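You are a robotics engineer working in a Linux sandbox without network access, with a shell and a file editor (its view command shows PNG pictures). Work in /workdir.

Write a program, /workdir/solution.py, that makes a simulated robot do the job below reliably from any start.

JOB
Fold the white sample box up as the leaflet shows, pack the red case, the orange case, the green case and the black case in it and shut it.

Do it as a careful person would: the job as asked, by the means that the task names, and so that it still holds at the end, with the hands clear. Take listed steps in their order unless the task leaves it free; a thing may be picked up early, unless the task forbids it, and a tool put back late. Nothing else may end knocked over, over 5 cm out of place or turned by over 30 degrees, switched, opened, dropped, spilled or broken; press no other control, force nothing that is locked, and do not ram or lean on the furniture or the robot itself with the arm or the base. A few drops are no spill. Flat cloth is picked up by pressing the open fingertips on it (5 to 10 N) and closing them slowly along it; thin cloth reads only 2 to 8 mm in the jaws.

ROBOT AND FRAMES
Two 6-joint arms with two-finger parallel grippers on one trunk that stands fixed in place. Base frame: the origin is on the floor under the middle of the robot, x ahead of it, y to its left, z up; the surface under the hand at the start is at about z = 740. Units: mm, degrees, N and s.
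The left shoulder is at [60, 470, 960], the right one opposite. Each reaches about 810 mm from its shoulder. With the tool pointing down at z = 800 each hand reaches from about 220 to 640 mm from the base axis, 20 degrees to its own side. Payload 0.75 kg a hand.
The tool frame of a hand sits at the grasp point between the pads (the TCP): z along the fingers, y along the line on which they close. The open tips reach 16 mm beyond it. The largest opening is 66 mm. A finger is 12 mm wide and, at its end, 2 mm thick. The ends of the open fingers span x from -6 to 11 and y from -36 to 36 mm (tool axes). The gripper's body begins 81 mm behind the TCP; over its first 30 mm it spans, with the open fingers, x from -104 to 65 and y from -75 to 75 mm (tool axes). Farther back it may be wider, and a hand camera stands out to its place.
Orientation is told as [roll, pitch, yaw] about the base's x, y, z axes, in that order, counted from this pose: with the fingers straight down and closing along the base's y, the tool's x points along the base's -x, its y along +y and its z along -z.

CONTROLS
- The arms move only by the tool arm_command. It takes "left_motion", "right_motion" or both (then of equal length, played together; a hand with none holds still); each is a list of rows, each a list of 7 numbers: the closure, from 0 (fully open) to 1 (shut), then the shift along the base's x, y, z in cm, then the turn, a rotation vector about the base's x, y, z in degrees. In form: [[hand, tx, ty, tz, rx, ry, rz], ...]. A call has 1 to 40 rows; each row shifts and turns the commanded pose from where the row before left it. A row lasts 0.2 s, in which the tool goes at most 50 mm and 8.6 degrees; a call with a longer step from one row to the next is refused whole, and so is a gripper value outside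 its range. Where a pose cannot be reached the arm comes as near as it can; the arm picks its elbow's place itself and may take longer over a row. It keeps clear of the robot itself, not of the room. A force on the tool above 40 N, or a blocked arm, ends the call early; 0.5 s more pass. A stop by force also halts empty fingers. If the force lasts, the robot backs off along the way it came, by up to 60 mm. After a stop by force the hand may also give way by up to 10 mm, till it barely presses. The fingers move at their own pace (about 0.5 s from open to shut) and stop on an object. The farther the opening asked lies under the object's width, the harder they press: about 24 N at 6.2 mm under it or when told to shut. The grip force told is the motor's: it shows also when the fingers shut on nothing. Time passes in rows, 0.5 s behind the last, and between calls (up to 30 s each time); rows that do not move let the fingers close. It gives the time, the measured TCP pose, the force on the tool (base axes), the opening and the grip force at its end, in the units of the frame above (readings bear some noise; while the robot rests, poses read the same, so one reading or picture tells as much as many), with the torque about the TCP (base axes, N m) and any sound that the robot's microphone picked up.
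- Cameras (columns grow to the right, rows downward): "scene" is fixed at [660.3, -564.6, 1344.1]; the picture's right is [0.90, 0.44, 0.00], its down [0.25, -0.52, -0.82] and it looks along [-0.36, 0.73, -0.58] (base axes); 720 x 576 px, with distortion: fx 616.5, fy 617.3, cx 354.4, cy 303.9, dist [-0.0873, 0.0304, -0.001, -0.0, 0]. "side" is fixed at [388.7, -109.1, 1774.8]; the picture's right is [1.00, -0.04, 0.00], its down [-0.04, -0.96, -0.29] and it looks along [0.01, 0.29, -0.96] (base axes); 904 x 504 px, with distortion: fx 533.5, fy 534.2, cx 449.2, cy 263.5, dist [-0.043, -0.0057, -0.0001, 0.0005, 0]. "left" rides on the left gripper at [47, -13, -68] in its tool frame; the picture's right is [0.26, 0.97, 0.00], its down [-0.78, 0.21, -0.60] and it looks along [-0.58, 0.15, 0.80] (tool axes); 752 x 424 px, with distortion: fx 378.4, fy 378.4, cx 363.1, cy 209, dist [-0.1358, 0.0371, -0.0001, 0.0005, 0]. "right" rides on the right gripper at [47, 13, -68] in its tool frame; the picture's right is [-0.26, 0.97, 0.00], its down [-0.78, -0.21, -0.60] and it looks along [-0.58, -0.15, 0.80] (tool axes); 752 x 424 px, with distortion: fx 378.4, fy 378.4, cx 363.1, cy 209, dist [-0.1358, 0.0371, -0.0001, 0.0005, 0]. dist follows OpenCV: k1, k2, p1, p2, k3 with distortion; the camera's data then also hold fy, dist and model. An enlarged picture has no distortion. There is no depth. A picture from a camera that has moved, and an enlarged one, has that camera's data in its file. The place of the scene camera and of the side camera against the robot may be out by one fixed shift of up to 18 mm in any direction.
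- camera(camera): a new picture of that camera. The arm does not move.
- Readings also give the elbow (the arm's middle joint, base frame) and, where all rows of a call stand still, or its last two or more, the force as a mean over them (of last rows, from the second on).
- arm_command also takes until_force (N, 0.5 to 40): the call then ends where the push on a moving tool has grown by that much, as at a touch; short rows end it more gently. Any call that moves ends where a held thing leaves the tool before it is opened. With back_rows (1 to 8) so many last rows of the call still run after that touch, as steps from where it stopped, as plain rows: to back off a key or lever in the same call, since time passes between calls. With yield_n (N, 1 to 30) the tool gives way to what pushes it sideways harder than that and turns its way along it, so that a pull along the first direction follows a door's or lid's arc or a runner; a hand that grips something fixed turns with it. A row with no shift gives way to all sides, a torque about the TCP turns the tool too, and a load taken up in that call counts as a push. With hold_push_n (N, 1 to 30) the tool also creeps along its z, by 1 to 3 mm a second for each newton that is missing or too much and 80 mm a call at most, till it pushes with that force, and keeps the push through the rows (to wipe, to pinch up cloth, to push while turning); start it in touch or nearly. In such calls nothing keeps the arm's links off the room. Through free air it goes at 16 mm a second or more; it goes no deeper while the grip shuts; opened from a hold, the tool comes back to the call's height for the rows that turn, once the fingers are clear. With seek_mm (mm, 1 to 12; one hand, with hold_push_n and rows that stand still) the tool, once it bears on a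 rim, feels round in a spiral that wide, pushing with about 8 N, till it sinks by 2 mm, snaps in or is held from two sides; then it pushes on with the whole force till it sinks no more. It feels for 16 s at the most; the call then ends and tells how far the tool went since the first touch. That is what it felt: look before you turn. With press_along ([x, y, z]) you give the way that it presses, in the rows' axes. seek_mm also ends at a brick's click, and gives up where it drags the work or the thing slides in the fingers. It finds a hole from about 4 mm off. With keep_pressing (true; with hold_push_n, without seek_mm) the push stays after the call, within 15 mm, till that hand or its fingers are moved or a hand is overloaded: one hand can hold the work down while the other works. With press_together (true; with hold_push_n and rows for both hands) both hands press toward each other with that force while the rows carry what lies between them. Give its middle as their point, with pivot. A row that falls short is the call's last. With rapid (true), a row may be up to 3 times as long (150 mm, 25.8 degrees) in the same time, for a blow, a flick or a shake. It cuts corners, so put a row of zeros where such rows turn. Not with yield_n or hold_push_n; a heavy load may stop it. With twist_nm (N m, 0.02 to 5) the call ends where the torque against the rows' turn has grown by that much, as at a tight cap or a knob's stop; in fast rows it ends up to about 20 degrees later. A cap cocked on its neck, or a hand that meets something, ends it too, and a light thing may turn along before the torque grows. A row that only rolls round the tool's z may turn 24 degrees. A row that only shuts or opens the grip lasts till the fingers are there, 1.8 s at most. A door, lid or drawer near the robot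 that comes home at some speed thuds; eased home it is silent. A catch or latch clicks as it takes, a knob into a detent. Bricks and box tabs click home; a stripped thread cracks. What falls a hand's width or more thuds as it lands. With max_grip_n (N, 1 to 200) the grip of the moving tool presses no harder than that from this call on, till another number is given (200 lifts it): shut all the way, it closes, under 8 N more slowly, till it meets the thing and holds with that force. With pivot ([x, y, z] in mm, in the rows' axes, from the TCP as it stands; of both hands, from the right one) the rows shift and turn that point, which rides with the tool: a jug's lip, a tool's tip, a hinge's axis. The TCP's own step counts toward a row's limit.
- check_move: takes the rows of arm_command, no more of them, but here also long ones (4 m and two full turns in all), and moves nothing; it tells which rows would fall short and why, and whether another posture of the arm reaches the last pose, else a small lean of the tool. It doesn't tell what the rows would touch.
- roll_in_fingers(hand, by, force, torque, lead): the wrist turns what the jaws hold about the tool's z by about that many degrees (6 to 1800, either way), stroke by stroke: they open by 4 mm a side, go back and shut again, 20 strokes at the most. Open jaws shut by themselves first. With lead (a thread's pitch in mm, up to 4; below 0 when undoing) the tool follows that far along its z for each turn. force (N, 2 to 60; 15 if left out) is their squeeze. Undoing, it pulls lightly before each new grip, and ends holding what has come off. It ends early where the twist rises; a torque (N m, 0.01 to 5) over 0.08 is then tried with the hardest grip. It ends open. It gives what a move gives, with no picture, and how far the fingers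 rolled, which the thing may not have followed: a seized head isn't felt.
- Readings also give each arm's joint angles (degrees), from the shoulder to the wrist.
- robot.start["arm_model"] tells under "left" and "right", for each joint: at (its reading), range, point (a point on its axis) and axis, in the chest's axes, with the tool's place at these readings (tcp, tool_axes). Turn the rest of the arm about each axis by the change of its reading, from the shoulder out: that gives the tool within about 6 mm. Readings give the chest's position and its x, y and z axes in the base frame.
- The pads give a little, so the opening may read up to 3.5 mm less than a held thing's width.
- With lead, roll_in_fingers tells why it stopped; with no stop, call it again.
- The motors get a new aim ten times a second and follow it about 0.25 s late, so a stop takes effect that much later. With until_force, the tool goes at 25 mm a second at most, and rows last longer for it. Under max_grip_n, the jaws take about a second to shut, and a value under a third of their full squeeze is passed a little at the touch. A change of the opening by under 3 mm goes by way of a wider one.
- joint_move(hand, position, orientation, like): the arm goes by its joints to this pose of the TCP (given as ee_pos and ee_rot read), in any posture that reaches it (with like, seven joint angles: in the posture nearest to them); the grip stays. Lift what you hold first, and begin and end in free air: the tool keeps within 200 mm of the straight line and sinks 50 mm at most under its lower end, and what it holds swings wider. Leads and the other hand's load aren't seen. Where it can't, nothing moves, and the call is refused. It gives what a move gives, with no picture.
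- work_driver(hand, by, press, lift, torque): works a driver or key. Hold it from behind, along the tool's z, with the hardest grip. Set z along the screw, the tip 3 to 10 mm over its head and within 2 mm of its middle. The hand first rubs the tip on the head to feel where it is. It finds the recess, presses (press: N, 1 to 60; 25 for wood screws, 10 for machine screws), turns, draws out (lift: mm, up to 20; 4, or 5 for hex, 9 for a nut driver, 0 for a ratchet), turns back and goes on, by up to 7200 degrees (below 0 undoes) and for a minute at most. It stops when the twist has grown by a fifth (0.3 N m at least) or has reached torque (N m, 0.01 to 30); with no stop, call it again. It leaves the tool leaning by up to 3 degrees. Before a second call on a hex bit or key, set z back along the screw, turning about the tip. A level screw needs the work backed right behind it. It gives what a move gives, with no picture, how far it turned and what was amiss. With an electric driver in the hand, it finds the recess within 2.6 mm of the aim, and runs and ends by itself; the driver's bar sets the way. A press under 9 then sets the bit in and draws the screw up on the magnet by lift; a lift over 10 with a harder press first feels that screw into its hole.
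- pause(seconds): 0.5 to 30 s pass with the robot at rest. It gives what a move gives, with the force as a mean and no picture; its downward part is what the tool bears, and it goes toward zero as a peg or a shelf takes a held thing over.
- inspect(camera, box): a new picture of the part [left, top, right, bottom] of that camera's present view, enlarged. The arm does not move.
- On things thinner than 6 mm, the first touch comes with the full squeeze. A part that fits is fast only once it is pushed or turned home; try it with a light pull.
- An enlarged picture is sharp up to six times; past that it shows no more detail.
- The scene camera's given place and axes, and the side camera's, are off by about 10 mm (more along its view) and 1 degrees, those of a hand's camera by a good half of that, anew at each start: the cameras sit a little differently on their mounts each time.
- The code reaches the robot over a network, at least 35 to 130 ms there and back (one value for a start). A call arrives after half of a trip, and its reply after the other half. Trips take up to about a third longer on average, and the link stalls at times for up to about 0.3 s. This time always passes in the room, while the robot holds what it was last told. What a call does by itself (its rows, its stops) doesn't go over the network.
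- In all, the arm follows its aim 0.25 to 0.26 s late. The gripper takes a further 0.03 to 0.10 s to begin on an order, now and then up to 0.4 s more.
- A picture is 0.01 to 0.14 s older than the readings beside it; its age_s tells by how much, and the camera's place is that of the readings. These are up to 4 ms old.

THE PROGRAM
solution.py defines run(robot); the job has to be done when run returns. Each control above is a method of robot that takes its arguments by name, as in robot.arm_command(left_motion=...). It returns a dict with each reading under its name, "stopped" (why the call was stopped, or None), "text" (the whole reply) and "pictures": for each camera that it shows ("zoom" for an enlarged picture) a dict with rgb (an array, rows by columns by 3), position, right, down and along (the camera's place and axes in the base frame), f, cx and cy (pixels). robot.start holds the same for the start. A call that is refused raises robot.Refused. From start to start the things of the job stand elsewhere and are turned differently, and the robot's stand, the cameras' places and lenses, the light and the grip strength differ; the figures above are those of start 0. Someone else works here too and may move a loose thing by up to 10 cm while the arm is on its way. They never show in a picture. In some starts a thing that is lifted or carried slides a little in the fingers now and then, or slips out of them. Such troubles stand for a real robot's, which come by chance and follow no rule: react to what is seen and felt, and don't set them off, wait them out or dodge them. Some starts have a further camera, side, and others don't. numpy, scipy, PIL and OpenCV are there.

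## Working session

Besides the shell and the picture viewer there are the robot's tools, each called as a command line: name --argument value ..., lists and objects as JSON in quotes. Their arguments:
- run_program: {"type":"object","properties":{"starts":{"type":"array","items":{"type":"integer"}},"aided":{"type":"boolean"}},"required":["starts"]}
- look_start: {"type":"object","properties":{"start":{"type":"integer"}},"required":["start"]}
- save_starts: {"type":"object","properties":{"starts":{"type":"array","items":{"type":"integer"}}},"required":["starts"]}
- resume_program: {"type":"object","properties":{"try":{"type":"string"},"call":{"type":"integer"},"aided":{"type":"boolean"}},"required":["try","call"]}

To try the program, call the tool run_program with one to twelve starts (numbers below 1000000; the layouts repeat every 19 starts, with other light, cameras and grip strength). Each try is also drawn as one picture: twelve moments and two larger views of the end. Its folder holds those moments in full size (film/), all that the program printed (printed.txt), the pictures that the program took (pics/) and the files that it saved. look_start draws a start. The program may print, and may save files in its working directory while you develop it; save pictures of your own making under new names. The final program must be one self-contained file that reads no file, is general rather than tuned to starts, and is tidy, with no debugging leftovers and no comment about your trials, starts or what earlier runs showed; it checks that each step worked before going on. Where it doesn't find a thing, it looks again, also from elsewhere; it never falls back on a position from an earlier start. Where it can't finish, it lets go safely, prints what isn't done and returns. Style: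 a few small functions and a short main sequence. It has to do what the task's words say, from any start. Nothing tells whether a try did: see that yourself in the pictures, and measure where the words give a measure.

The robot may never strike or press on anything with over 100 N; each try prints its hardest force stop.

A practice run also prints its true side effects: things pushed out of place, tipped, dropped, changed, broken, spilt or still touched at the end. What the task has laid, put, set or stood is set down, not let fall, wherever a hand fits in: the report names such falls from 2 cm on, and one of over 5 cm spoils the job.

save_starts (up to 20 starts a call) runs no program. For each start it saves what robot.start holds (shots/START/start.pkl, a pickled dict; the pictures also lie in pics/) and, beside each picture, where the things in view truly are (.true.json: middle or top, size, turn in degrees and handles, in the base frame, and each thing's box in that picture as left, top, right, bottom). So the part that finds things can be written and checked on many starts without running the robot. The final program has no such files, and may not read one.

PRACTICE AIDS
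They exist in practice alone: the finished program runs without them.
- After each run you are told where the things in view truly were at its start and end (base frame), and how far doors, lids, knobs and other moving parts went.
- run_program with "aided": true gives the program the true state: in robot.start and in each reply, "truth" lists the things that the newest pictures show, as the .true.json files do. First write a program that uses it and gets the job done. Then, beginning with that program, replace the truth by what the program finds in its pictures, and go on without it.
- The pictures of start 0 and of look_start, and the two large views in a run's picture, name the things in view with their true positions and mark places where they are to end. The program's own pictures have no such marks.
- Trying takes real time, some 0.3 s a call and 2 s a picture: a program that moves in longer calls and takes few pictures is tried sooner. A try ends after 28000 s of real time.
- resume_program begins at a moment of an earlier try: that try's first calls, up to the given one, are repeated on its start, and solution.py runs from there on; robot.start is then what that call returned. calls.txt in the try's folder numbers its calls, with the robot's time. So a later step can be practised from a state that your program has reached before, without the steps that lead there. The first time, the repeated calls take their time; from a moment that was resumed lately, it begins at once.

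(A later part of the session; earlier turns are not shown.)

```bash
cd /workdir; cat src/d_see.py
```

```text
# ---------------------------------------------------------------- seeing
SURE = .55                                  # share of the box's edges that a picture must confirm


def camera_pose(picture):
    return frame(np.array([picture['right'], picture['down'], picture['along']]).T, picture['position'])


def project(picture, camera, points):
    p = (np.asarray(points) - camera[:3, 3]) @ camera[:3, :3]
    depth = np.maximum(p[..., 2], 1e-3)
    x, y = p[..., 0] / depth, p[..., 1] / depth
    k1, k2, p1, p2, k3 = picture.get('dist', np.zeros(5))
    r = np.minimum(x * x + y * y, 3)
    scale = 1 + r * (k1 + r * (k2 + r * k3))
    u = x * scale + 2 * p1 * x * y + p2 * (r + 2 * x * x)
    v = y * scale + 2 * p2 * x * y + p1 * (r + 2 * y * y)
    return np.stack([picture['f'] * u + picture['cx'], picture.get('fy', picture['f']) * v + picture['cy']], -1)


def sample(image, pixels):
    pixels = np.clip(pixels, -9, 9999).astype('f4')
    return cv2.remap(image, pixels[..., 0], pixels[..., 1], cv2.INTER_LINEAR, borderMode=cv2.BORDER_REPLICATE)


def disc(size):
    return cv2.getStructuringElement(cv2.MORPH_ELLIPSE, (size, size))


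class View:
    """A picture prepared for finding the card's edges."""

    def __init__(self, name, picture):
        self.name, self.picture = name, picture
        rgb = picture['rgb'].astype('f4')
        blue = cv2.GaussianBlur(rgb[..., 2], (0, 0), .8)
        top = np.percentile(blue, 97)
        self.white = blue / top
        self.bright = cv2.GaussianBlur(rgb.max(2), (0, 0), .8) / top
        dark = cv2.morphologyEx((self.bright < .36).astype('u1'), cv2.MORPH_OPEN, disc(13))
        self.robot = cv2.dilate(dark, disc(9))

    def normals(self, camera, points, along, outward):
        """Pixels of edge points, the edges' normals there, and pixels moved along them per mm in x, y, z."""
        pixels = project(self.picture, camera, points)
        slopes = np.stack([project(self.picture, camera, points + e * .1) - pixels for e in np.eye(3)], 2) * 10
        tangent = unit(np.einsum('nij,nj->ni', slopes, along))
        normal = np.c_[tangent[:, 1], -tangent[:, 0]]
        normal *= np.sign(np.einsum('ni,nij,nj->n', normal, slopes, outward))[:, None]
        return pixels, normal, np.einsum('ni,nij->nj', normal, slopes)

    def inside(self, pixels):
        return ((pixels > 3) & (pixels < np.array(self.white.shape[::-1]) - 4)).all(-1)

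    def clear(self, pixels):
        """Which pixels lie in the picture and off the robot."""
        rows = pixels if pixels.ndim == 3 else np.r_[pixels, [[0, 0]]][None]
        return self.inside(pixels) & (sample(self.robot, rows) == 0).ravel()[:pixels[..., 0].size].reshape(pixels.shape[:-1])

    def steps(self, pixels, normal, reach, fingers=False):
        """Distance along each normal to the likeliest step from light to dark, and its height (0 for none)."""
        span = np.arange(-np.ceil(reach.max()) - 2, np.ceil(reach.max()) + 2.1, .5)
        line = pixels[:, None] + normal[:, None] * span[:, None]
        value = sample(np.minimum(self.bright, .6) if fingers else self.white, line)
        drop, span, rows = value[:, :-4] - value[:, 4:], span[2:-2], np.arange(len(pixels))
        drop = drop * (self.inside(line) if fingers else self.clear(line))[:, 2:-2]
        nearness = np.where(abs(span) <= reach[:, None], 1 - .5 * (span / reach[:, None]) ** 2, 0)
        best = np.clip(np.argmax((np.minimum(drop, .22) + .05 * drop) * nearness, 1), 2, len(span) - 3)
        for _ in range(3):
            uphill = np.sign(drop[rows, best + 1] - drop[rows, best - 1]).astype(int)
            best = np.clip(best + uphill * (drop[rows, best + uphill] > drop[rows, best]), 2, len(span) - 3)
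        a, b, c = (drop[rows, best + k] for k in (-1, 0, 1))
        offset = span[best] + .25 * np.clip((a - c) / (a - 2 * b + c - 1e-9), -2, 2)
        return offset, b * ((b > .07) & (a > 0) & (c > 0) & (abs(offset) < reach + 1))


def level_grid(centre, reach, height, step):
    """Points on a level plane round a centre; rows run along x and columns along y."""
    span = np.arange(-reach, reach + step / 2, step)
    return np.stack(np.meshgrid(centre[0] + span, centre[1] + span, [height], indexing='ij'), -1)[:, :, 0]


def slot(name):
    """Where a crease's angle sits in the state."""
    return 5 + NAMES.index(name)


def carried(owners, creases):
    """Which of these panels turn with any of the creases."""
    return CARRIED_BY[owners][:, [NAMES.index(name) - 1 for name in creases]].any(1)


class World:
    """Joint estimate of the box's pose, its crease angles and the errors of arms and cameras."""
    POSE, ANGLES = slice(0, 6), slice(6, 20)
    ERRORS = {'left': slice(20, 37), 'right': slice(37, 54), 'scene': slice(54, 60), 'side': slice(60, 66)}

    def __init__(self, robot):
        self.robot = robot
        self.state = np.zeros(66)
        fixed = [12, 12, 20, 1, 1, 1]
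        self.cov = np.diag(np.r_[np.zeros(20), ARM_SIGMA, ARM_SIGMA, fixed, fixed] ** 2)
        self.arms = {side: Arm(robot, side, self.state[self.ERRORS[side]]) for side in ('left', 'right')}
        self.misses = {name: 0 for name in ('scene', 'side') if name in robot.start['pictures']}
        self.calibrated, self.cases, self.table, self.station = [], {}, None, None

    def other(self, arm):
        return self.arms['right' if arm.side == 'left' else 'left']

    def box(self, state=None):
        s = self.state if state is None else state
        return frame(turn(Z * s[5]), s[:3])

    def frames(self, state=None):
        s = self.state if state is None else state
        return panel_frames(self.box(s), s[self.ANGLES])

    def corners(self):
        return np.concatenate([apply(pose, np.c_[outline, np.zeros(len(outline))])
                               for pose, (*_, outline) in zip(self.frames(), PANELS.values())])

    def angle(self, name):
        return self.state[slot(name)]

    def expect(self, name, angle, sigma):
        k = slot(name)
        self.state[k], self.cov[k], self.cov[:, k] = angle, 0, 0
        self.cov[k, k] = sigma ** 2

    def doubt(self, sigma, *names):
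        for name in names:
            self.expect(name, self.angle(name), sigma)

    def loosen(self, shift, spin):
        """Allow for the box having slid on the table."""
        self.cov[[0, 1, 5], [0, 1, 5]] += np.array([shift, shift, spin]) ** 2
        k = 6 + np.flatnonzero(CARRIED_BY[1:] @ (abs(self.state[self.ANGLES]) > 3))
        self.cov[k, k] += 1.2 ** 2

    def place(self, x, y, yaw):
        self.state[self.POSE] = x, y, TABLE + HALF, 0, 0, yaw

    def view(self, name, points=None, margin=0.):
        """A new picture; from a fixed camera, an enlarged one of the place round these points."""
        if name in self.arms:
            k = np.arange(66)[self.ERRORS[name]][:11]
            self.cov[k, k] += np.r_[.03, .03, .03, .08, .08, .08, 0, 0, .3, .3, .3] ** 2
        elif points is not None:
            whole = self.robot.start['pictures'][name]
            size = np.array(whole['rgb'].shape[1::-1])
            around = np.concatenate([points + margin * way for way in (X, -X, Y, -Y)])
            pixels = np.clip(project(whole, self.camera(name, whole), around), 0, size)
            half = size * np.clip(np.ptp(pixels, axis=0) / size / 2, .09, .5).max()
            middle = np.clip((pixels.min(0) + pixels.max(0)) / 2, half, size - half)
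            part = [int(round(v)) for v in np.r_[middle - half, middle + half]]
            return View(name, self.robot.inspect(camera=name, box=part)['pictures']['zoom'])
        return View(name, self.robot.camera(camera=name)['pictures'][name])

    def camera(self, name, picture, state=None):
        errors = (self.state if state is None else state)[self.ERRORS[name]]
        if name not in self.arms:
            return camera_pose(picture) @ frame(turn(errors[3:]), errors[:3])
        arm = self.arms[name]
        q = solve_joints(arm.shoulder, camera_pose(picture) @ np.linalg.inv(arm.mount))
        return arm.true_tool(q, errors) @ arm.true_mount(errors)

    def pixels(self, view, points):
        return project(view.picture, self.camera(view.name, view.picture), points)

    def pose_slopes(self, pose_of, part):
        """How a pose shifts and turns with each number of one part of the state."""
        pose, slopes = pose_of(self.state), np.zeros((6, 66))
        for k in range(66)[part]:
            slopes[:, k] = gap(pose, pose_of(self.state + .05 * (np.arange(66) == k))) / .05
        return slopes

    @staticmethod
    def rigid_rows(slope, points, centre):
        return np.c_[slope, np.radians(np.cross(points - centre, slope))]

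    def card_rows(self, view, state, camera, slopes):
        """Pixels and normals of the visible card edges, and how they move with the state."""
        frames = self.frames(state)
        owners, points, along, outward = box_edges(frames, camera)
        pixels, normal, slope = view.normals(camera, points, along, outward)
        rows = -self.rigid_rows(slope, points, camera[:3, 3]) @ slopes
        rows[:, self.POSE] = self.rigid_rows(slope, points, state[:3])
        for k, panel in enumerate(NAMES[1:]):
            point, axis = crease(panel)
            moment = np.radians(np.cross(points - apply(frames[k + 1], point), slope))
            rows[:, 6 + k] = moment @ frames[k + 1][:3, :3] @ axis * CARRIED_BY[owners, k]
        keep = view.clear(pixels)
        return pixels[keep], normal[keep], rows[keep], owners[keep]

    def finger_rows(self, view, state, mount, slopes):
        points, along, inward = finger_edges(self.arms[view.name].width)
        pixels, normal, slope = view.normals(mount, points, along, inward)
        rows, keep = -self.rigid_rows(slope, points, mount[:3, 3]) @ slopes, view.inside(pixels)
        return pixels[keep], normal[keep], rows[keep], np.zeros(keep.sum(), int)

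    def fit(self, view, state, widest, skip=(), fingers=False):
        """Pull the estimate onto the edges in a picture; gives state, covariance, and hit and panel per edge point."""
        def camera(s):
            return self.arms[view.name].true_mount(s[part]) if fingers else self.camera(view.name, view.picture, s)

        part = self.ERRORS[view.name]
        slopes = self.pose_slopes(camera, part)
        for limit in [r for r in (45, 45, 30, 30, 20, 20, 14, 10, 7, 5, 3, 3) if r <= widest]:
            edges = (self.finger_rows if fingers else self.card_rows)(view, state, camera(state), slopes)
            pixels, normal, rows, owners = (values[~carried(edges[3], skip)] for values in edges)
            if len(pixels) < 12:
                return self.state.copy(), self.cov, np.zeros(0, bool), np.zeros(0, int)
            reach = np.minimum(3 + 2.5 * np.sqrt(np.einsum('ij,ij->i', rows @ self.cov, rows)), limit)
            offset, height = view.steps(pixels, normal, reach, fingers)
            target, miss = offset + rows @ (state - self.state), offset * .5
            for _ in range(4):
                weight = (height > 0) / (1 + (miss / (reach / 4)) ** 2) / (1 + reach / 3) ** 2
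                cov = np.linalg.solve(np.eye(66) + self.cov @ ((rows.T * weight) @ rows), self.cov)
                change = cov @ (rows.T @ (weight * target))
                miss = target - rows @ change
            state = self.state + change
        return state, (cov + cov.T) / 2, (height > 0) & (abs(miss) < 1.3), owners

    def search(self, view, shift, spin, skip):
        """The few poses of the box, this near to the present one, whose edges best match the picture."""
        camera, step = self.camera(view.name, view.picture), 3 if shift < 60 else 5
        owners, points, _, outward = box_edges(self.frames(), camera)
        chosen, eye, count = np.flatnonzero(~carried(owners, skip))[::step - 1], camera[:3, 3], int(shift / step)
        grid = level_grid(self.state, shift + 350, TABLE + 3, step)
        pixels = self.pixels(view, grid)
        white = np.where(view.clear(pixels), sample(view.white, pixels), np.float32('nan'))
        windows, found = np.lib.stride_tricks.sliding_window_view(white, (2 * count + 1,) * 2), []
        for yaw in np.arange(-spin, spin + 1, 2.5):
            sides = []
            for probe in (-step - .5, step + .5):
                rays = apply(about(self.state[:3], Z * yaw), points[chosen] + outward[chosen] * probe) - eye
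                cells = (eye + rays * (TABLE + 3 - eye[2]) / rays[:, 2:] - grid[0, 0])[:, :2] / step - count
                sides.append(windows[tuple(np.clip(cells.round(), 0, len(windows) - 1).astype(int).T)])
            score = np.nansum(np.clip(sides[0] - sides[1], 0, .25) - .08, 0)
            found.append((score.max(), yaw, *(np.array(divmod(score.argmax(), len(score))) - count) * step))
        peaks = sorted(f for k, f in enumerate(found) if f == max(found[max(k - 2, 0):k + 3]))[-3:]
        return [self.state + np.r_[x, y, 0, 0, 0, yaw, np.zeros(60)]
                for score, yaw, x, y in peaks if score >= min(peaks[-1][0], .7 * peaks[-1][0])]

    def likeliest(self, view, state, guesses):
        """The two guesses at some crease angles whose edges show best in the picture."""
        camera, scores = self.camera(view.name, view.picture, state), []
        for guess in guesses:
            owners, *edges = box_edges(self.frames(self.guessed(state, guess)), camera)
            pixels, normal, _ = view.normals(camera, *edges)
            keep = carried(owners, guess) & view.clear(pixels)
            heights = view.steps(pixels[keep], normal[keep], np.full(keep.sum(), 2.5))[1] if keep.any() else 0
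            scores.append(np.sum(np.minimum(heights, .25) - .06))
        peaks = [k for k in np.argsort(scores) if scores[k] == max(scores[max(k - 2, 0):k + 3])]
        return [guesses[k] for k in peaks[-2:]]

    @staticmethod
    def guessed(state, guess):
        out = state.copy()
        out[[slot(name) for name in guess]] = list(guess.values())
        return out

    def look(self, view, guesses=({},), shift=0, spin=0, widest=14):
        """Update the estimate from a picture, seeking the box this far round its place and trying guesses at some
        crease angles. Tells whether its edges were found."""
        before, fits, loose = (self.state.copy(), self.cov.copy()), [], guesses[0]
        if shift:
            self.loosen(shift / 2, spin / 2)
        starts = self.search(view, shift, spin, loose) if shift else [before[0]]
        if loose:
            poses = [self.fit(view, start, widest, loose) for start in starts]
            starts = [max(poses, key=lambda fit: fit[2].sum() - .5 * len(fit[2]))[0]]
        for guess in self.likeliest(view, starts[0], guesses) if loose else guesses:
            for panel, angle in guess.items():
                self.expect(panel, angle, 5)
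            for start in starts:
                state, cov, hits, owners = self.fit(view, self.guessed(start, guess), widest)
                own = hits[carried(owners, loose)] if loose else hits
                share = min(hits.sum() / max(len(hits), 40 + shift), own.sum() / max(len(own), 24) + .15)
                fits.append((hits.sum() - .5 * len(hits) + 30 * (share > SURE), share, state, cov))
        _, share, state, cov = max(fits, key=lambda fit: fit[0])
        DEBUG(self, view, state, share)  #D
        self.state[:], self.cov = (state, cov) if share > SURE else before
        return share > SURE

    def aim(self, arm, point, distance=250., spin=0., lean=(0, 0)):
        """Point a hand's camera at a point, leaning the hand outward as far as its reach needs."""
        outward, poses = turn(Z * heading(point - arm.shoulder)), []
        for far in np.arange(0, 1.5, .25):
            pose = hand_pose(Z * 0, outward @ [lean[0] + far * .7, lean[1], -1], outward @ turn(Z * spin / (1 + far)) @ Y)
            poses.append(arm.viewing(pose, point, distance + 60 * far))
        arm.swing(max(poses, key=lambda pose: min(arm.slack(pose), 2)), OPEN)

    def calibrate(self, arm):
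        """Learn where a hand and its camera truly are by looking at the box from several sides."""
        views, good = [(270, 0, (0, 0)), (220, 50, (.1, .5)), (220, -50, (.1, -.5)), (200, 0, (-.2, 0)), (200, 90, (.6, 0))], 0
        for distance, spin, lean in views:
            self.aim(arm, apply(self.box(), (0, -10, 0)), distance, spin, lean)
            view = self.view(arm.side)
            if not good:
                state, cov, hits, _ = self.fit(view, self.state.copy(), 45, fingers=True)
                if hits.sum() > .45 * max(len(hits), 30):
                    self.state[:], self.cov = state, cov
            good += good and self.look(view, widest=45) or self.look(view, shift=57, spin=12, widest=45) or \
                self.look(view, shift=140, spin=30, widest=45)
        log('calibrated', good, arm.errors)  #D
        if good < 3:
            raise Failed(f'the {arm.side} camera did not find the box')
        self.calibrated.append(arm)

    def track(self, arm, guesses=({},), shift=27, spin=12):
        """Find the box anew after touching it: with a fixed camera if one sees it, and then with the hand's."""
        middle = np.r_[np.mean([PANELS[name][1] for name in guesses[0]] or [(0, 0)], 0) * .8, 15]
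        for patience, turned in ((2, 0), (9, 40), (9, -40)):
            for name in sorted(self.misses, key=self.misses.get):
                if self.misses[name] < patience:
                    if self.look(self.view(name, self.corners(), shift), guesses, shift, spin):
                        self.misses[name] = 0
                        self.look(self.view(arm.side), widest=20)
                        return
                    self.misses[name] += 1
            self.aim(arm, apply(self.box(), middle), 225 + shift, turned)
            if self.look(self.view(arm.side), guesses, shift, spin, 20):
                return
            shift, spin = 130, 45
        raise Failed('the box was lost from sight')


# ---------------------------------------------------------------- the table and the cases
CASE, LABEL = (46., 17.), (34., 22.)        # a case's width and height, and its label's sides
COLOURS = {'red': (.67, .28, .23), 'orange': (.93, .57, .25), 'green': (.34, .62, .45), 'black': (.25, .22, .21)}
WORKSPACE = np.array([450., 0., TABLE])


def tint(paint):
    """Hue and brightness of a paint, given as a share of the label's white."""
    return np.r_[(paint - paint.mean()) / (np.linalg.norm(paint - paint.mean()) + .1), paint.max()]


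def cases_in(world, view, centre=WORKSPACE, reach=560, top=TABLE + CASE[1]):
    """The cases in a picture, found by their white labels: colour -> pose on the table."""
    grid, found = level_grid(centre, reach, top, 1.), []
    pixels = world.pixels(view, grid)
    rgb = sample(view.picture['rgb'], pixels).astype('f4') * view.inside(pixels)[..., None]
    pale = cv2.morphologyEx(rgb.min(2), cv2.MORPH_CLOSE, disc(3))
    for level in np.linspace(.4, .85, 10) * pale.max():
        for outline in cv2.findContours((pale > level).astype('u1'), cv2.RETR_LIST, cv2.CHAIN_APPROX_SIMPLE)[0]:
            (column, row), sides, angle = cv2.minAreaRect(outline)
            misfit = np.hypot(max(sides) - LABEL[0], min(sides) - LABEL[1])
            if misfit > 7 or cv2.contourArea(cv2.convexHull(outline)) < .82 * np.prod(sides):
                continue
            pose = frame(turn(Z * (90 * (sides[0] > sides[1]) - angle)), grid[0, 0] * [1, 1, 0] + [row, column, TABLE])
            ring, label = (apply(pose, [(x, y * s, 0) for x in np.linspace(-14, 14, 8) for s in (-1, 1)]) for y in (17, 8))
            ring, label = (sample(rgb, (points - grid[0, 0])[None, :, 1::-1])[0] for points in (ring, label))
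            white = np.percentile(label, 70, axis=0) + 1
            paint = np.median(ring, 0) / white
            misfit += 25 * (ring / white).std(0).mean() + 20 * max(paint.min() - .45, 0)
            if misfit < 8 and paint.min() < .65:
                found.append((misfit, pose, paint))
    found.sort(key=lambda case: case[0])
    found = [case for k, case in enumerate(found) if all(np.linalg.norm((case[1] - other[1])[:3, 3]) > 30 for other in found[:k])]
    PAINTS(found)  #D
    unlike = np.array([[np.linalg.norm(tint(paint) - tint(np.array(usual))) for *_, paint in found] for usual in COLOURS.values()])
    return {list(COLOURS)[i]: found[k][1] for i, k in zip(*linear_sum_assignment(np.minimum(unlike, .3))) if unlike[i, k] < .3}
```

```bash
cd /workdir; cat src/e_fold.py src/f_steps.py
```

```text
# ---------------------------------------------------------------- folding
# A stance is the way round (1 or -1) that a hand stands on a crease.
# A path is a list of stages; a stage is a speed and a list of (fingertip pose, opening, downward push).
INNER, MIDDLE, OUTER = -1, 0, 1


def hinge(frames, name):
    """Frame on a panel's crease: x along it, y toward the panel when flat, z up from its parent."""
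    point, axis = crease(name)
    return frames[NAMES.index(PANELS[name][0])] @ frame(np.array([axis, np.cross(Z, axis), Z]).T, point)


def jaws(place, stance, finger, y, z, roll, width, push=0., order=None, shove=0.):
    """Waypoint with one fingertip at (y, z) of a hinge frame; a positive roll raises the outer finger."""
    rotation = turn(X * roll) @ hand_pose(Z, -Z, Y * stance)[:3, :3]
    middle = np.array([0, y, z]) - finger * width / 2 * np.array([0, cos(roll), sin(roll)])
    return place @ frame(rotation, middle), width if order is None else order, -push * Z - shove * place[:3, 1]


def perform(arm, path):
    for speed, points in path:
        poses, widths, pushes = zip(*points)
        if speed:
            arm.follow(poses, widths, speed, pushes, free=speed >= 100)
        else:
            arm.swing(poses[0], widths[0])


def opening(length, inside, roll, angle):
    """Opening at which the outer finger touches a flap while the inner one stands this far inside its crease."""
    lead = angle - roll
    at_edge = length * cos(lead) + inside * cos(roll) + HALF * sin(lead) - .1 * (length * sin(lead) - inside * sin(roll))
    at_tip = (HALF + inside * sin(angle) + HALF * cos(angle)) / sin(max(lead, 60))
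    return max(at_edge, at_tip) if lead > 70 else at_edge


def stroke_steps(length, rest, inside, goal):
    """Angle of the flap, roll of the hand and opening in a stroke. The flap's edge sticks to the pad until it is
    steep enough to slide up it."""
    height, steps = max(length * sin(rest) - HALF * cos(rest) - HALF, 0), []
    for roll in np.arange(0, 41 if rest < 8 else 49, 4):
        lead = np.degrees(np.arcsin(min((height + inside * sin(roll)) / length, sin(72))))
        steps.append((roll + lead, roll))
    if lead > 58:
        steps += [(angle, min(roll, 150 - .7 * angle)) for angle in np.arange(roll + lead + 6, 95 + 2 * inside, 6)]
    return [(angle, roll, opening(length, inside, roll, angle)) for angle, roll in steps if angle <= goal]


def between(place, stance, inner, outer, push=0., load=0.):
    """Waypoint with the two fingertips at these (y, z) of a hinge frame."""
    span = np.subtract(outer, inner)
    width = min(np.linalg.norm(span), OPEN)
    return jaws(place, stance, INNER, *inner, heading(span), width, push, max(width - load, 0))


def let_go(arm, place, stance, inside, roll, by):
    """Open the fingers round the inner one, so that the flap springs back without dragging the box, and rise."""
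    def at(width, z=HALF, push=0., order=None):
        return jaws(place, stance, INNER, -inside, z, roll, min(width, OPEN), push, order)

    widths = np.linspace(arm.width, min(arm.width + by, OPEN), int(by / 5) + 2)
    perform(arm, [(90, [at(widths[0], push=8, order=arm.grip)] + [at(width, push=8) for width in widths[1:]] +
                   [at(widths[-1], 6), jaws(place, stance, INNER, -inside, 60, min(roll, 20), OPEN)])])


def inner_finger(arm, place):
    """Where the inner fingertip stands in a hinge frame."""
    tip = np.linalg.inv(place) @ arm.tip
    return tip[:3, 3] - tip[:3, 1] * np.sign(tip[1, 1]) * arm.width / 2


def bite(angle, roll, flat):
    """How far under the flap's width the opening must be asked to bend it without lifting the hand."""
    if flat:
        return np.interp(roll, [0, 45], [4.6, 3.2])
    return max(np.interp(angle - roll, [8, 20, 45], [4, 2.4, 1.6]), np.interp(angle, [90, 105], [0, 3.2]))


def stroke(arm, place, stance, length, rest, goal, hold=0, strip=None, overhang=0.):
    """One finger holds the card down inside a crease (within a strip beside it, if one is given) while the other
    takes the flap by its edge and folds it over."""
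    flat, reach = rest < 8, length * cos(rest) + HALF * sin(rest)
    wanted = strip[1] if strip else min(OPEN - 5 - reach - overhang / 2, length - 3)
    width = stroke_steps(length, rest, wanted, goal)[0][2]
    first, start = np.interp(rest, [2, 6, 15], [-170 / width, -120 / width, -.5]), min(width + 10 + overhang, OPEN)
    push, wide, inside = np.interp(rest, [8, 20, 40], [22, 18, 15]), 5. * (not flat) + overhang, wanted

    def at(roll, width, order=None, z=HALF, force=None, out=0., shove=0.):
        return jaws(place, stance, INNER, out - inside, z, roll, width, push if force is None else force, order, shove)

    def rebase(most):
        return place @ frame(origin=Z * np.clip(inner_finger(arm, place)[2] - HALF, -most, most))

    perform(arm, [(0, [at(first, OPEN, z=65, force=0, out=wide)]),
                  (100, [at(first, OPEN, z=28, force=0, out=wide), at(first, start, z=9, force=0)])])
    arm.settle(at(first, start, z=9)[0], 1.2 if strip else 3., 2 if strip else 1)
    for attempt in range(4):
        perform(arm, [(50, [at(first, start, z=1, force=0), at(first, start, force=15)])])
        log('  land', inner_finger(arm, place), 'in %.1f' % inside, arm.force.round())  #D
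        place = rebase(3)
        if rest >= 42:
            break
        under = bite(rest, 0, flat)
        for _ in range(4):
            order = (arm.width if arm.squeeze > 2 else min(width + 1.5 * (not flat), arm.grip + under - 3.5)) - under
            perform(arm, [(90, [at(first, order + under, order)])])
            if arm.squeeze > 2 * under:
                break
        held = inner_finger(arm, place)[1]
        inside -= np.clip(width - arm.width + .5, -3 - 3 * bool(strip), 6)
        place = place @ frame(origin=Y * (held + inside))
        log('  held %.1f inside %.1f w %.1f sq %.0f' % (held, inside, arm.width, arm.squeeze))  #D
        if not strip or strip[0] < inside < strip[1]:
            break
        perform(arm, [(90, [at(first, start, force=4), at(first, start, z=8, force=0)])])
        inside = wanted - 1
        perform(arm, [(60, [at(first, start, z=8, force=0)])])
        if attempt == 3:
            return arm.retreat()
    steps = stroke_steps(length, rest, inside, goal)
    spare = arm.width - steps[0][2] if rest < 42 else 0
    for part in (steps[:5], steps[4:8], steps[7:]) if rest < 30 else [steps]:
        spare = arm.width - part[0][2] if flat else spare
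        points = [at(roll, w + spare, min(w + spare - bite(angle, roll, flat), arm.grip), shove=2) for angle, roll, w in part[1:]]
        perform(arm, [(np.interp(rest, [8, 35], [28, 55]), points)])
        angle, roll, _ = part[-1]
        log('  part %.0f' % angle, inner_finger(arm, place), 'w %.1f/%.1f sq %.0f' % (arm.width, part[-1][2], arm.squeeze))  #D
        if flat and arm.width < arm.grip + .5:
            break
    if hold and angle > goal - 25:
        arm.robot.pause(seconds=hold)
    let_go(arm, place, stance, inside, roll, np.interp(angle, [40, 90, 140], [8, 20, 45]))


def sweep(arm, place, stance, length, rest, goal, hold):
    """Fold a flap that already stands right over, the outer fingertip circling the crease."""
    inner = (-min(length + 4, OPEN - 3 - length * (cos(rest) - .1)), HALF)

    def at(angle, push=14.):
        radius, off = np.interp(angle, [rest, 100, 180], [12, 26, 28]), np.interp(angle, [rest, 100], [12, 2])
        return between(place, stance, inner, radius * np.array([cos(angle), sin(angle)]) +
                       off * np.array([sin(angle), -cos(angle)]), push)

    def open_at(z, push=0., wide=0.):
        return jaws(place, stance, INNER, inner[0] + wide, z, 1, OPEN, push)

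    perform(arm, [(0, [open_at(75, wide=9)]), (100, [open_at(28, wide=9), open_at(9, wide=1)]), (40, [open_at(1), open_at(1, 13)]),
                  (55, [at(angle) for angle in np.linspace(rest + 10, goal, 14)])])
    log('  sweep', inner_finger(arm, place), arm.width, arm.squeeze, 'd %.0f' % inner[0])  #D
    arm.robot.pause(seconds=hold)
    perform(arm, [(90, [at(angle, 9) for angle in np.linspace(goal, 85, 8)] + [jaws(place, stance, INNER, inner[0], 5, 15, OPEN)]),
                  (100, [jaws(place, stance, INNER, inner[0], 70, 10, OPEN)])])


def roll_path(place, stance, front, rim, inner):
    """The inner finger turns the inner wall over the ears and down while the outer one backs the front wall."""
    def at(slope, lift=0., push=0., load=0.):
        def ray(angle, length):
            return length * np.array([cos(angle), sin(angle)])
        wall = np.interp(slope, [first, max(first + 1, 175), 230], [front, 93, 90])
        top = np.interp(slope, [205, 270], [rim, max(rim, 70)])
        tip = ray(wall, 43.1) + ray(wall + top, 6.7) + ray(slope, 29) + ray(slope - 90, HALF)
        outside = max(ray(wall, 43.1)[0], (ray(wall, 43.1) + ray(wall + top, 6.7))[0]) + HALF
        width = outside - tip[0] + np.interp(slope, [190, 215], [9, 0])
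        return jaws(place, stance, INNER, tip[0] + 2 * (slope < 175), tip[1] + lift, 0, width, push, max(width - load, 0))

    first = front + rim + inner
    return [at(first, 25), at(first, 7)] + [at(slope) for slope in np.linspace(first, 270, 12)] + \
        [at(270, load=10), at(270, -5, push=12, load=10)]


def ear_path(box, name, rest, stance, goal=126.):
    """One finger stands on the bottom inside a corner while the other sweeps the ear round toward it."""
    corner = np.sign(PANELS[name][1])
    stand = np.array([22., 32.])

    def at(angle, z=HALF, push=14., wide=0.):
        reach, off = np.interp(angle, [-8, 130], [15, 37]), np.interp(angle, [-8, 130], [21, 2])
        sweep = reach * np.array([sin(angle), -cos(angle)]) - off * np.array([cos(angle), sin(angle)])
        a, b = ((np.array([86.5, 65.7]) - p) * corner for p in (stand, sweep))
        place = box @ frame(turn(Z * (heading(b - a) - 90)), np.r_[a, 0])
        return jaws(place, stance, INNER, wide, z, 5, min(np.linalg.norm(b - a) + wide, OPEN), push)

    start, back = min(rest - 3, 50), np.linspace(goal, 45, 10)
    return [(0, [at(start, 70, 0, 13)]), (100, [at(start, 22, 0, 13), at(start, 8, 0, 2)]), (50, [at(start, 1, 0), at(start)]),
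            (80, [at(angle) for angle in np.linspace(start, goal, 16)]),
            (110, [at(angle) for angle in back] + [at(45, 5, 0), at(45, 70, 0)])]


# ---------------------------------------------------------------- the tray
FINGER_PLACES = np.array([(-138, 0), (138, 0), (0, -168)])      # where a finger comes down beside the blank
FOLDS = {  # length of the flap, angle at which it should stay, angle to which it is bent for that
    'side': (42.8, 78, 146), 'inner': (40.4, 80, 154), 'front': (50.8, 48, 103), 'wing': (34.6, 85, 160), 'flap': (35.5, 91, 168)}
RIM_STRIP = (.6, 4.4)                       # where a finger must stand so that only the inner wall's crease bends


def outlooks(world):
    """Pictures of the table: from the fixed cameras with the arms out of the way, then from the hands."""
    for arm in world.arms.values():
        arm.park()
    yield from map(world.view, world.misses)
    for arm in world.arms.values():
        for x, y in ((420, 200), (420, 0), (560, 100)):
            world.aim(arm, np.array([x, y * arm.sign, TABLE]), 380)
            yield world.view(arm.side)
        arm.park()


def find_blank(world):
    first = [View(name, world.robot.start['pictures'][name]) for name in world.misses]
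    for view in itertools.chain(first, outlooks(world)):
        for y in (150, -150):
            world.place(430, y, 0)
            if world.look(view, shift=260, spin=180):
                return
    raise Failed('the flat box was not found')


def outline(points):
    return cv2.convexHull(np.array(points, 'f4')[:, :2].copy())


def depth_in(hull, point):
    return cv2.pointPolygonTest(hull, (float(point[0]), float(point[1])), True)


def choose_station(world, arm):
    """A pose for folding, near the blank's own: well within the arm's reach, off the robot and clear of the cases."""
    box = world.box()
    blank, away = outline(apply(np.linalg.inv(box), world.corners())), np.sign(box[0, 0])

    def cost(pose):
        across, along, _ = apply(np.linalg.inv(box), pose[:3, 3])
        cases = [apply(np.linalg.inv(pose), case[:3, 3]) for case in world.cases.values()]
        crowding = sum(max(depth_in(blank, case) + 42, 65 - np.linalg.norm(case[:2] - FINGER_PLACES, axis=1).min(), 0) for case in cases)
        return max(across * away, .3 * abs(across)) + .2 * abs(along) + 1.5 * crowding + 3 * max(380 - pose[0, 3], 0) + \
            1.5 * max(np.linalg.norm((pose[:3, 3] - arm.shoulder)[:2]) - 415, 0)

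    return min((frame(box[:3, :3], spot) for spot in level_grid((400, 230 * arm.sign), 110, box[2, 3], 10).reshape(-1, 3)), key=cost)


def survey(world):
    """Find the box and the cases, and choose the hand that folds and a clear place for that."""
    find_blank(world)
    arm = min(world.arms.values(), key=lambda arm: np.linalg.norm(world.state[:3] - arm.shoulder))
    world.other(arm).park()
    world.calibrate(arm)
    arm.park()
    for view in map(world.view, world.misses):
        world.look(view, shift=27, spin=6)
        note_cases(world, view)
    world.table = outline([*world.corners(), *(case[:3, 3] for case in world.cases.values())])
    world.station = choose_station(world, arm)
    log('station', world.station[:2, 3], {c: p[:2, 3] for c, p in world.cases.items()})  #D
    return arm


def attempt(move, arm, *details):
    """Make a move on the box; if the arm is stopped, let go and rise."""
    try:
        return move(arm, *details)
    except Failed as failure:
        log('FAIL', failure)  #D
        arm.retreat()


def handiest(arm, poses_for):
    """The stance that suits the wrist better for the fingertip poses of a move."""
    def merit(stance):
        poses = poses_for(stance)
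        return min(5, *map(arm.slack, poses)) - .01 * abs(arm.joints_for(poses[0])[5])

    return max((1, -1), key=merit)


def rolling(place, stance):
    """Poses that a hand passes through in a stroke."""
    return [jaws(place, stance, INNER, -22, 0, roll, 40)[0] for roll in (0, 30, 40, 45, 50)]


def drag(arm, start, end):
    """Slide the empty box over the table with the fingertips pressed on its bottom."""
    def at(point, z, push=0., pull=0.):
        pose, width, force = jaws(frame(turn(Z * heading(start - arm.shoulder)), point), 1, MIDDLE, 0, z, 0, 30, push)
        return pose, width, force + pull * unit(end - start)

    perform(arm, [(0, [at(start, 70)]), (100, [at(start, 9)]), (50, [at(start, 1), at(start, HALF, 13)]),
                  (80, [at(start + (end - start) * share, HALF, 13, 5) for share in (.1, 1)] + [at(end, HALF, 13)]),
                  (100, [at(end, 4), at(end, 70)])])


def slide(arm, start, end, walls):
    """Pinch one of these side walls and slide the box to another pose."""
    grips = [hand_pose((np.sign(PANELS[wall][1][0]) * 88, 5, 22), (0, -sin(tilt), -cos(tilt)), X * stance)
             for tilt in (0, 10, -10, 20, -20, 30, -30) for wall in walls for stance in (1, -1)]
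    stages = [advance(start, gap(start, end) * share) for share in (0, .5, 1)]
    grip = max(grips, key=lambda grip: min(6, *(arm.slack(pose @ grip) for pose in stages)) -
               .1 * max(np.ptp([arm.joints_for(pose @ grip)[5] for pose in stages]) - 150, 0))
    arm.swing(shifted(start @ grip, Z * 45), 32)
    arm.follow([start @ grip])
    arm.follow([start @ grip], 0)
    arm.follow([pose @ grip for pose in stages[1:]], speed=110, free=False)
    arm.follow([arm.tip], 26, free=False)
    arm.follow([shifted(arm.tip, Z * 60)], free=False)


def bring(world, arm, goal, spin=12):
    """Bring the box to a pose unless it is near it. While it is flat, it is only shifted."""
    for within in (28, 36, 44):
        box, walls = world.box(), [wall for wall in ('side+', 'side-') if world.angle(wall) > 65]
        end = frame((goal if walls else box)[:3, :3], np.r_[goal[:2, 3], box[2, 3]])
        if np.linalg.norm(gap(box, end)[:2]) < within and abs(gap(box, end)[5]) < spin * within / 28:
            return
        log('bring', gap(box, end))  #D
        if walls:
            attempt(slide, arm, box, end, walls)
        else:
            attempt(drag, arm, box[:3, 3], end[:3, 3])
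        world.place(*end[:2, 3], heading(end[:, 0]))
        world.doubt(4, *walls)
        world.track(arm)


def stroke_slack(arm, box, name):
    place = hinge(panel_frames(box, np.zeros(len(NAMES) - 1)), name)
    return max(min(map(arm.slack, rolling(place, stance))) for stance in (1, -1))


def bring_for(world, arm, name):
    """Bring the box to its station, turned just so far that the wrist can roll for a stroke on this flap."""
    def cost(pose):
        return abs(gap(world.station, pose)[5]) + 16 * pose[0, 1] + 20 * max(5 - stroke_slack(arm, pose, name), 0)

    goal = min((world.station @ frame(turn(Z * spin)) for spin in range(-40, 41, 4)), key=cost)
    bring(world, arm, goal, 16 if stroke_slack(arm, world.box(), name) > 0 else 4)


def angles_of(name, most=108):
    return [{name: angle} for angle in range(-6, most, 3)]


def fold(world, arm, name):
    """Work a flap over, stroke by stroke, until it stays up."""
    length, wanted, peak = FOLDS[name.strip('+-')]
    for count in range(12):
        rest = world.angle(name)
        if rest > wanted - 2 * max(count - 5 - 2 * (name == 'inner'), 0):
            return
        bring_for(world, arm, name)
        place = hinge(world.frames(), name)
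        stance = handiest(arm, functools.partial(rolling, place))
        log('fold', name, '%.0f' % rest, stance)  #D
        if name == 'front':
            overhang = max(43.5 * cos(rest + world.angle('rim') + world.angle('inner')), 0)
            attempt(stroke, arm, place, stance, length, max(rest, 8.1), peak, 12, None, overhang)
            world.doubt(5, 'rim', 'inner')
        elif rest > 58 and peak > 146:
            attempt(sweep, arm, place, stance, length, rest, peak, 10)
        else:
            attempt(stroke, arm, place, stance, length, rest, 146, 10 * (peak <= 146), RIM_STRIP if name == 'inner' and rest < 24 else None)
        if name == 'inner':
            world.doubt(6, 'rim')
        world.track(arm, angles_of(name))
    raise Failed(f'the {name} fold does not stay up')


def fold_ear(world, arm, name):
    for _ in range(4):
        bring(world, arm, world.station, 16)
        path_for = functools.partial(ear_path, world.box(), name, world.angle(name))
        log('ear', name)  #D
        attempt(perform, arm, path_for(handiest(arm, lambda stance: [stage[0][0] for _, stage in path_for(stance)])))
        world.doubt(6, PANELS[name][0])
        world.track(arm, angles_of(name), 36, 25)
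        if world.angle(name) > 55:
            return
    raise Failed(f'the {name} does not stay in')


def roll(arm, place, angles):
    stance = handiest(arm, lambda stance: [jaws(place, stance, MIDDLE, 0, 40, 0, 30)[0]])
    path = roll_path(place, stance, *angles)
    perform(arm, [(0, path[:1]), (100, path[1:2])])
    arm.settle(path[1][0], 1.5, 2)
    for i, j in ((2, 5), (5, 7), (7, 9), (9, 11), (11, 14), (14, 15), (15, 16)):
        perform(arm, [(30, path[i:j])])
        SNAP(arm, 'p%d' % j)  #D
    arm.retreat()
    SNAP(arm, 'r')  #D


def lock_front(world, arm):
    """Raise the front wall and roll the inner wall down over the ears until its tabs hold."""
    sprung = [{'front': front, 'rim': rim, 'inner': 83} for rim in (0, 20, 40) for front in range(30, 80, 3)]
    for _ in range(4):
        if world.angle('rim') + world.angle('inner') < 74:
            fold(world, arm, 'inner')
        fold(world, arm, 'front')
        bring_for(world, arm, 'front')
        attempt(roll, arm, hinge(world.frames(), 'front'), [world.angle(name) for name in ('front', 'rim', 'inner')])
        world.doubt(8, 'side+', 'side-')
        world.doubt(12, 'front ear+', 'front ear-')
        world.track(arm, sprung + [{'front': 90, 'rim': 90, 'inner': 90}])
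        if world.angle('front') > 82 and world.angle('rim') + world.angle('inner') > 160:
            return
    raise Failed('the front wall does not lock')


def fold_tray(world, arm):
    for name in sorted(('side+', 'side-'), key=lambda name: -min(stroke_slack(arm, world.station, name), 5)):
        fold(world, arm, name)
    for name in ('front ear+', 'back ear+', 'back ear-', 'front ear-'):
        fold_ear(world, arm, name)
    fold(world, arm, 'inner')
    lock_front(world, arm)
```

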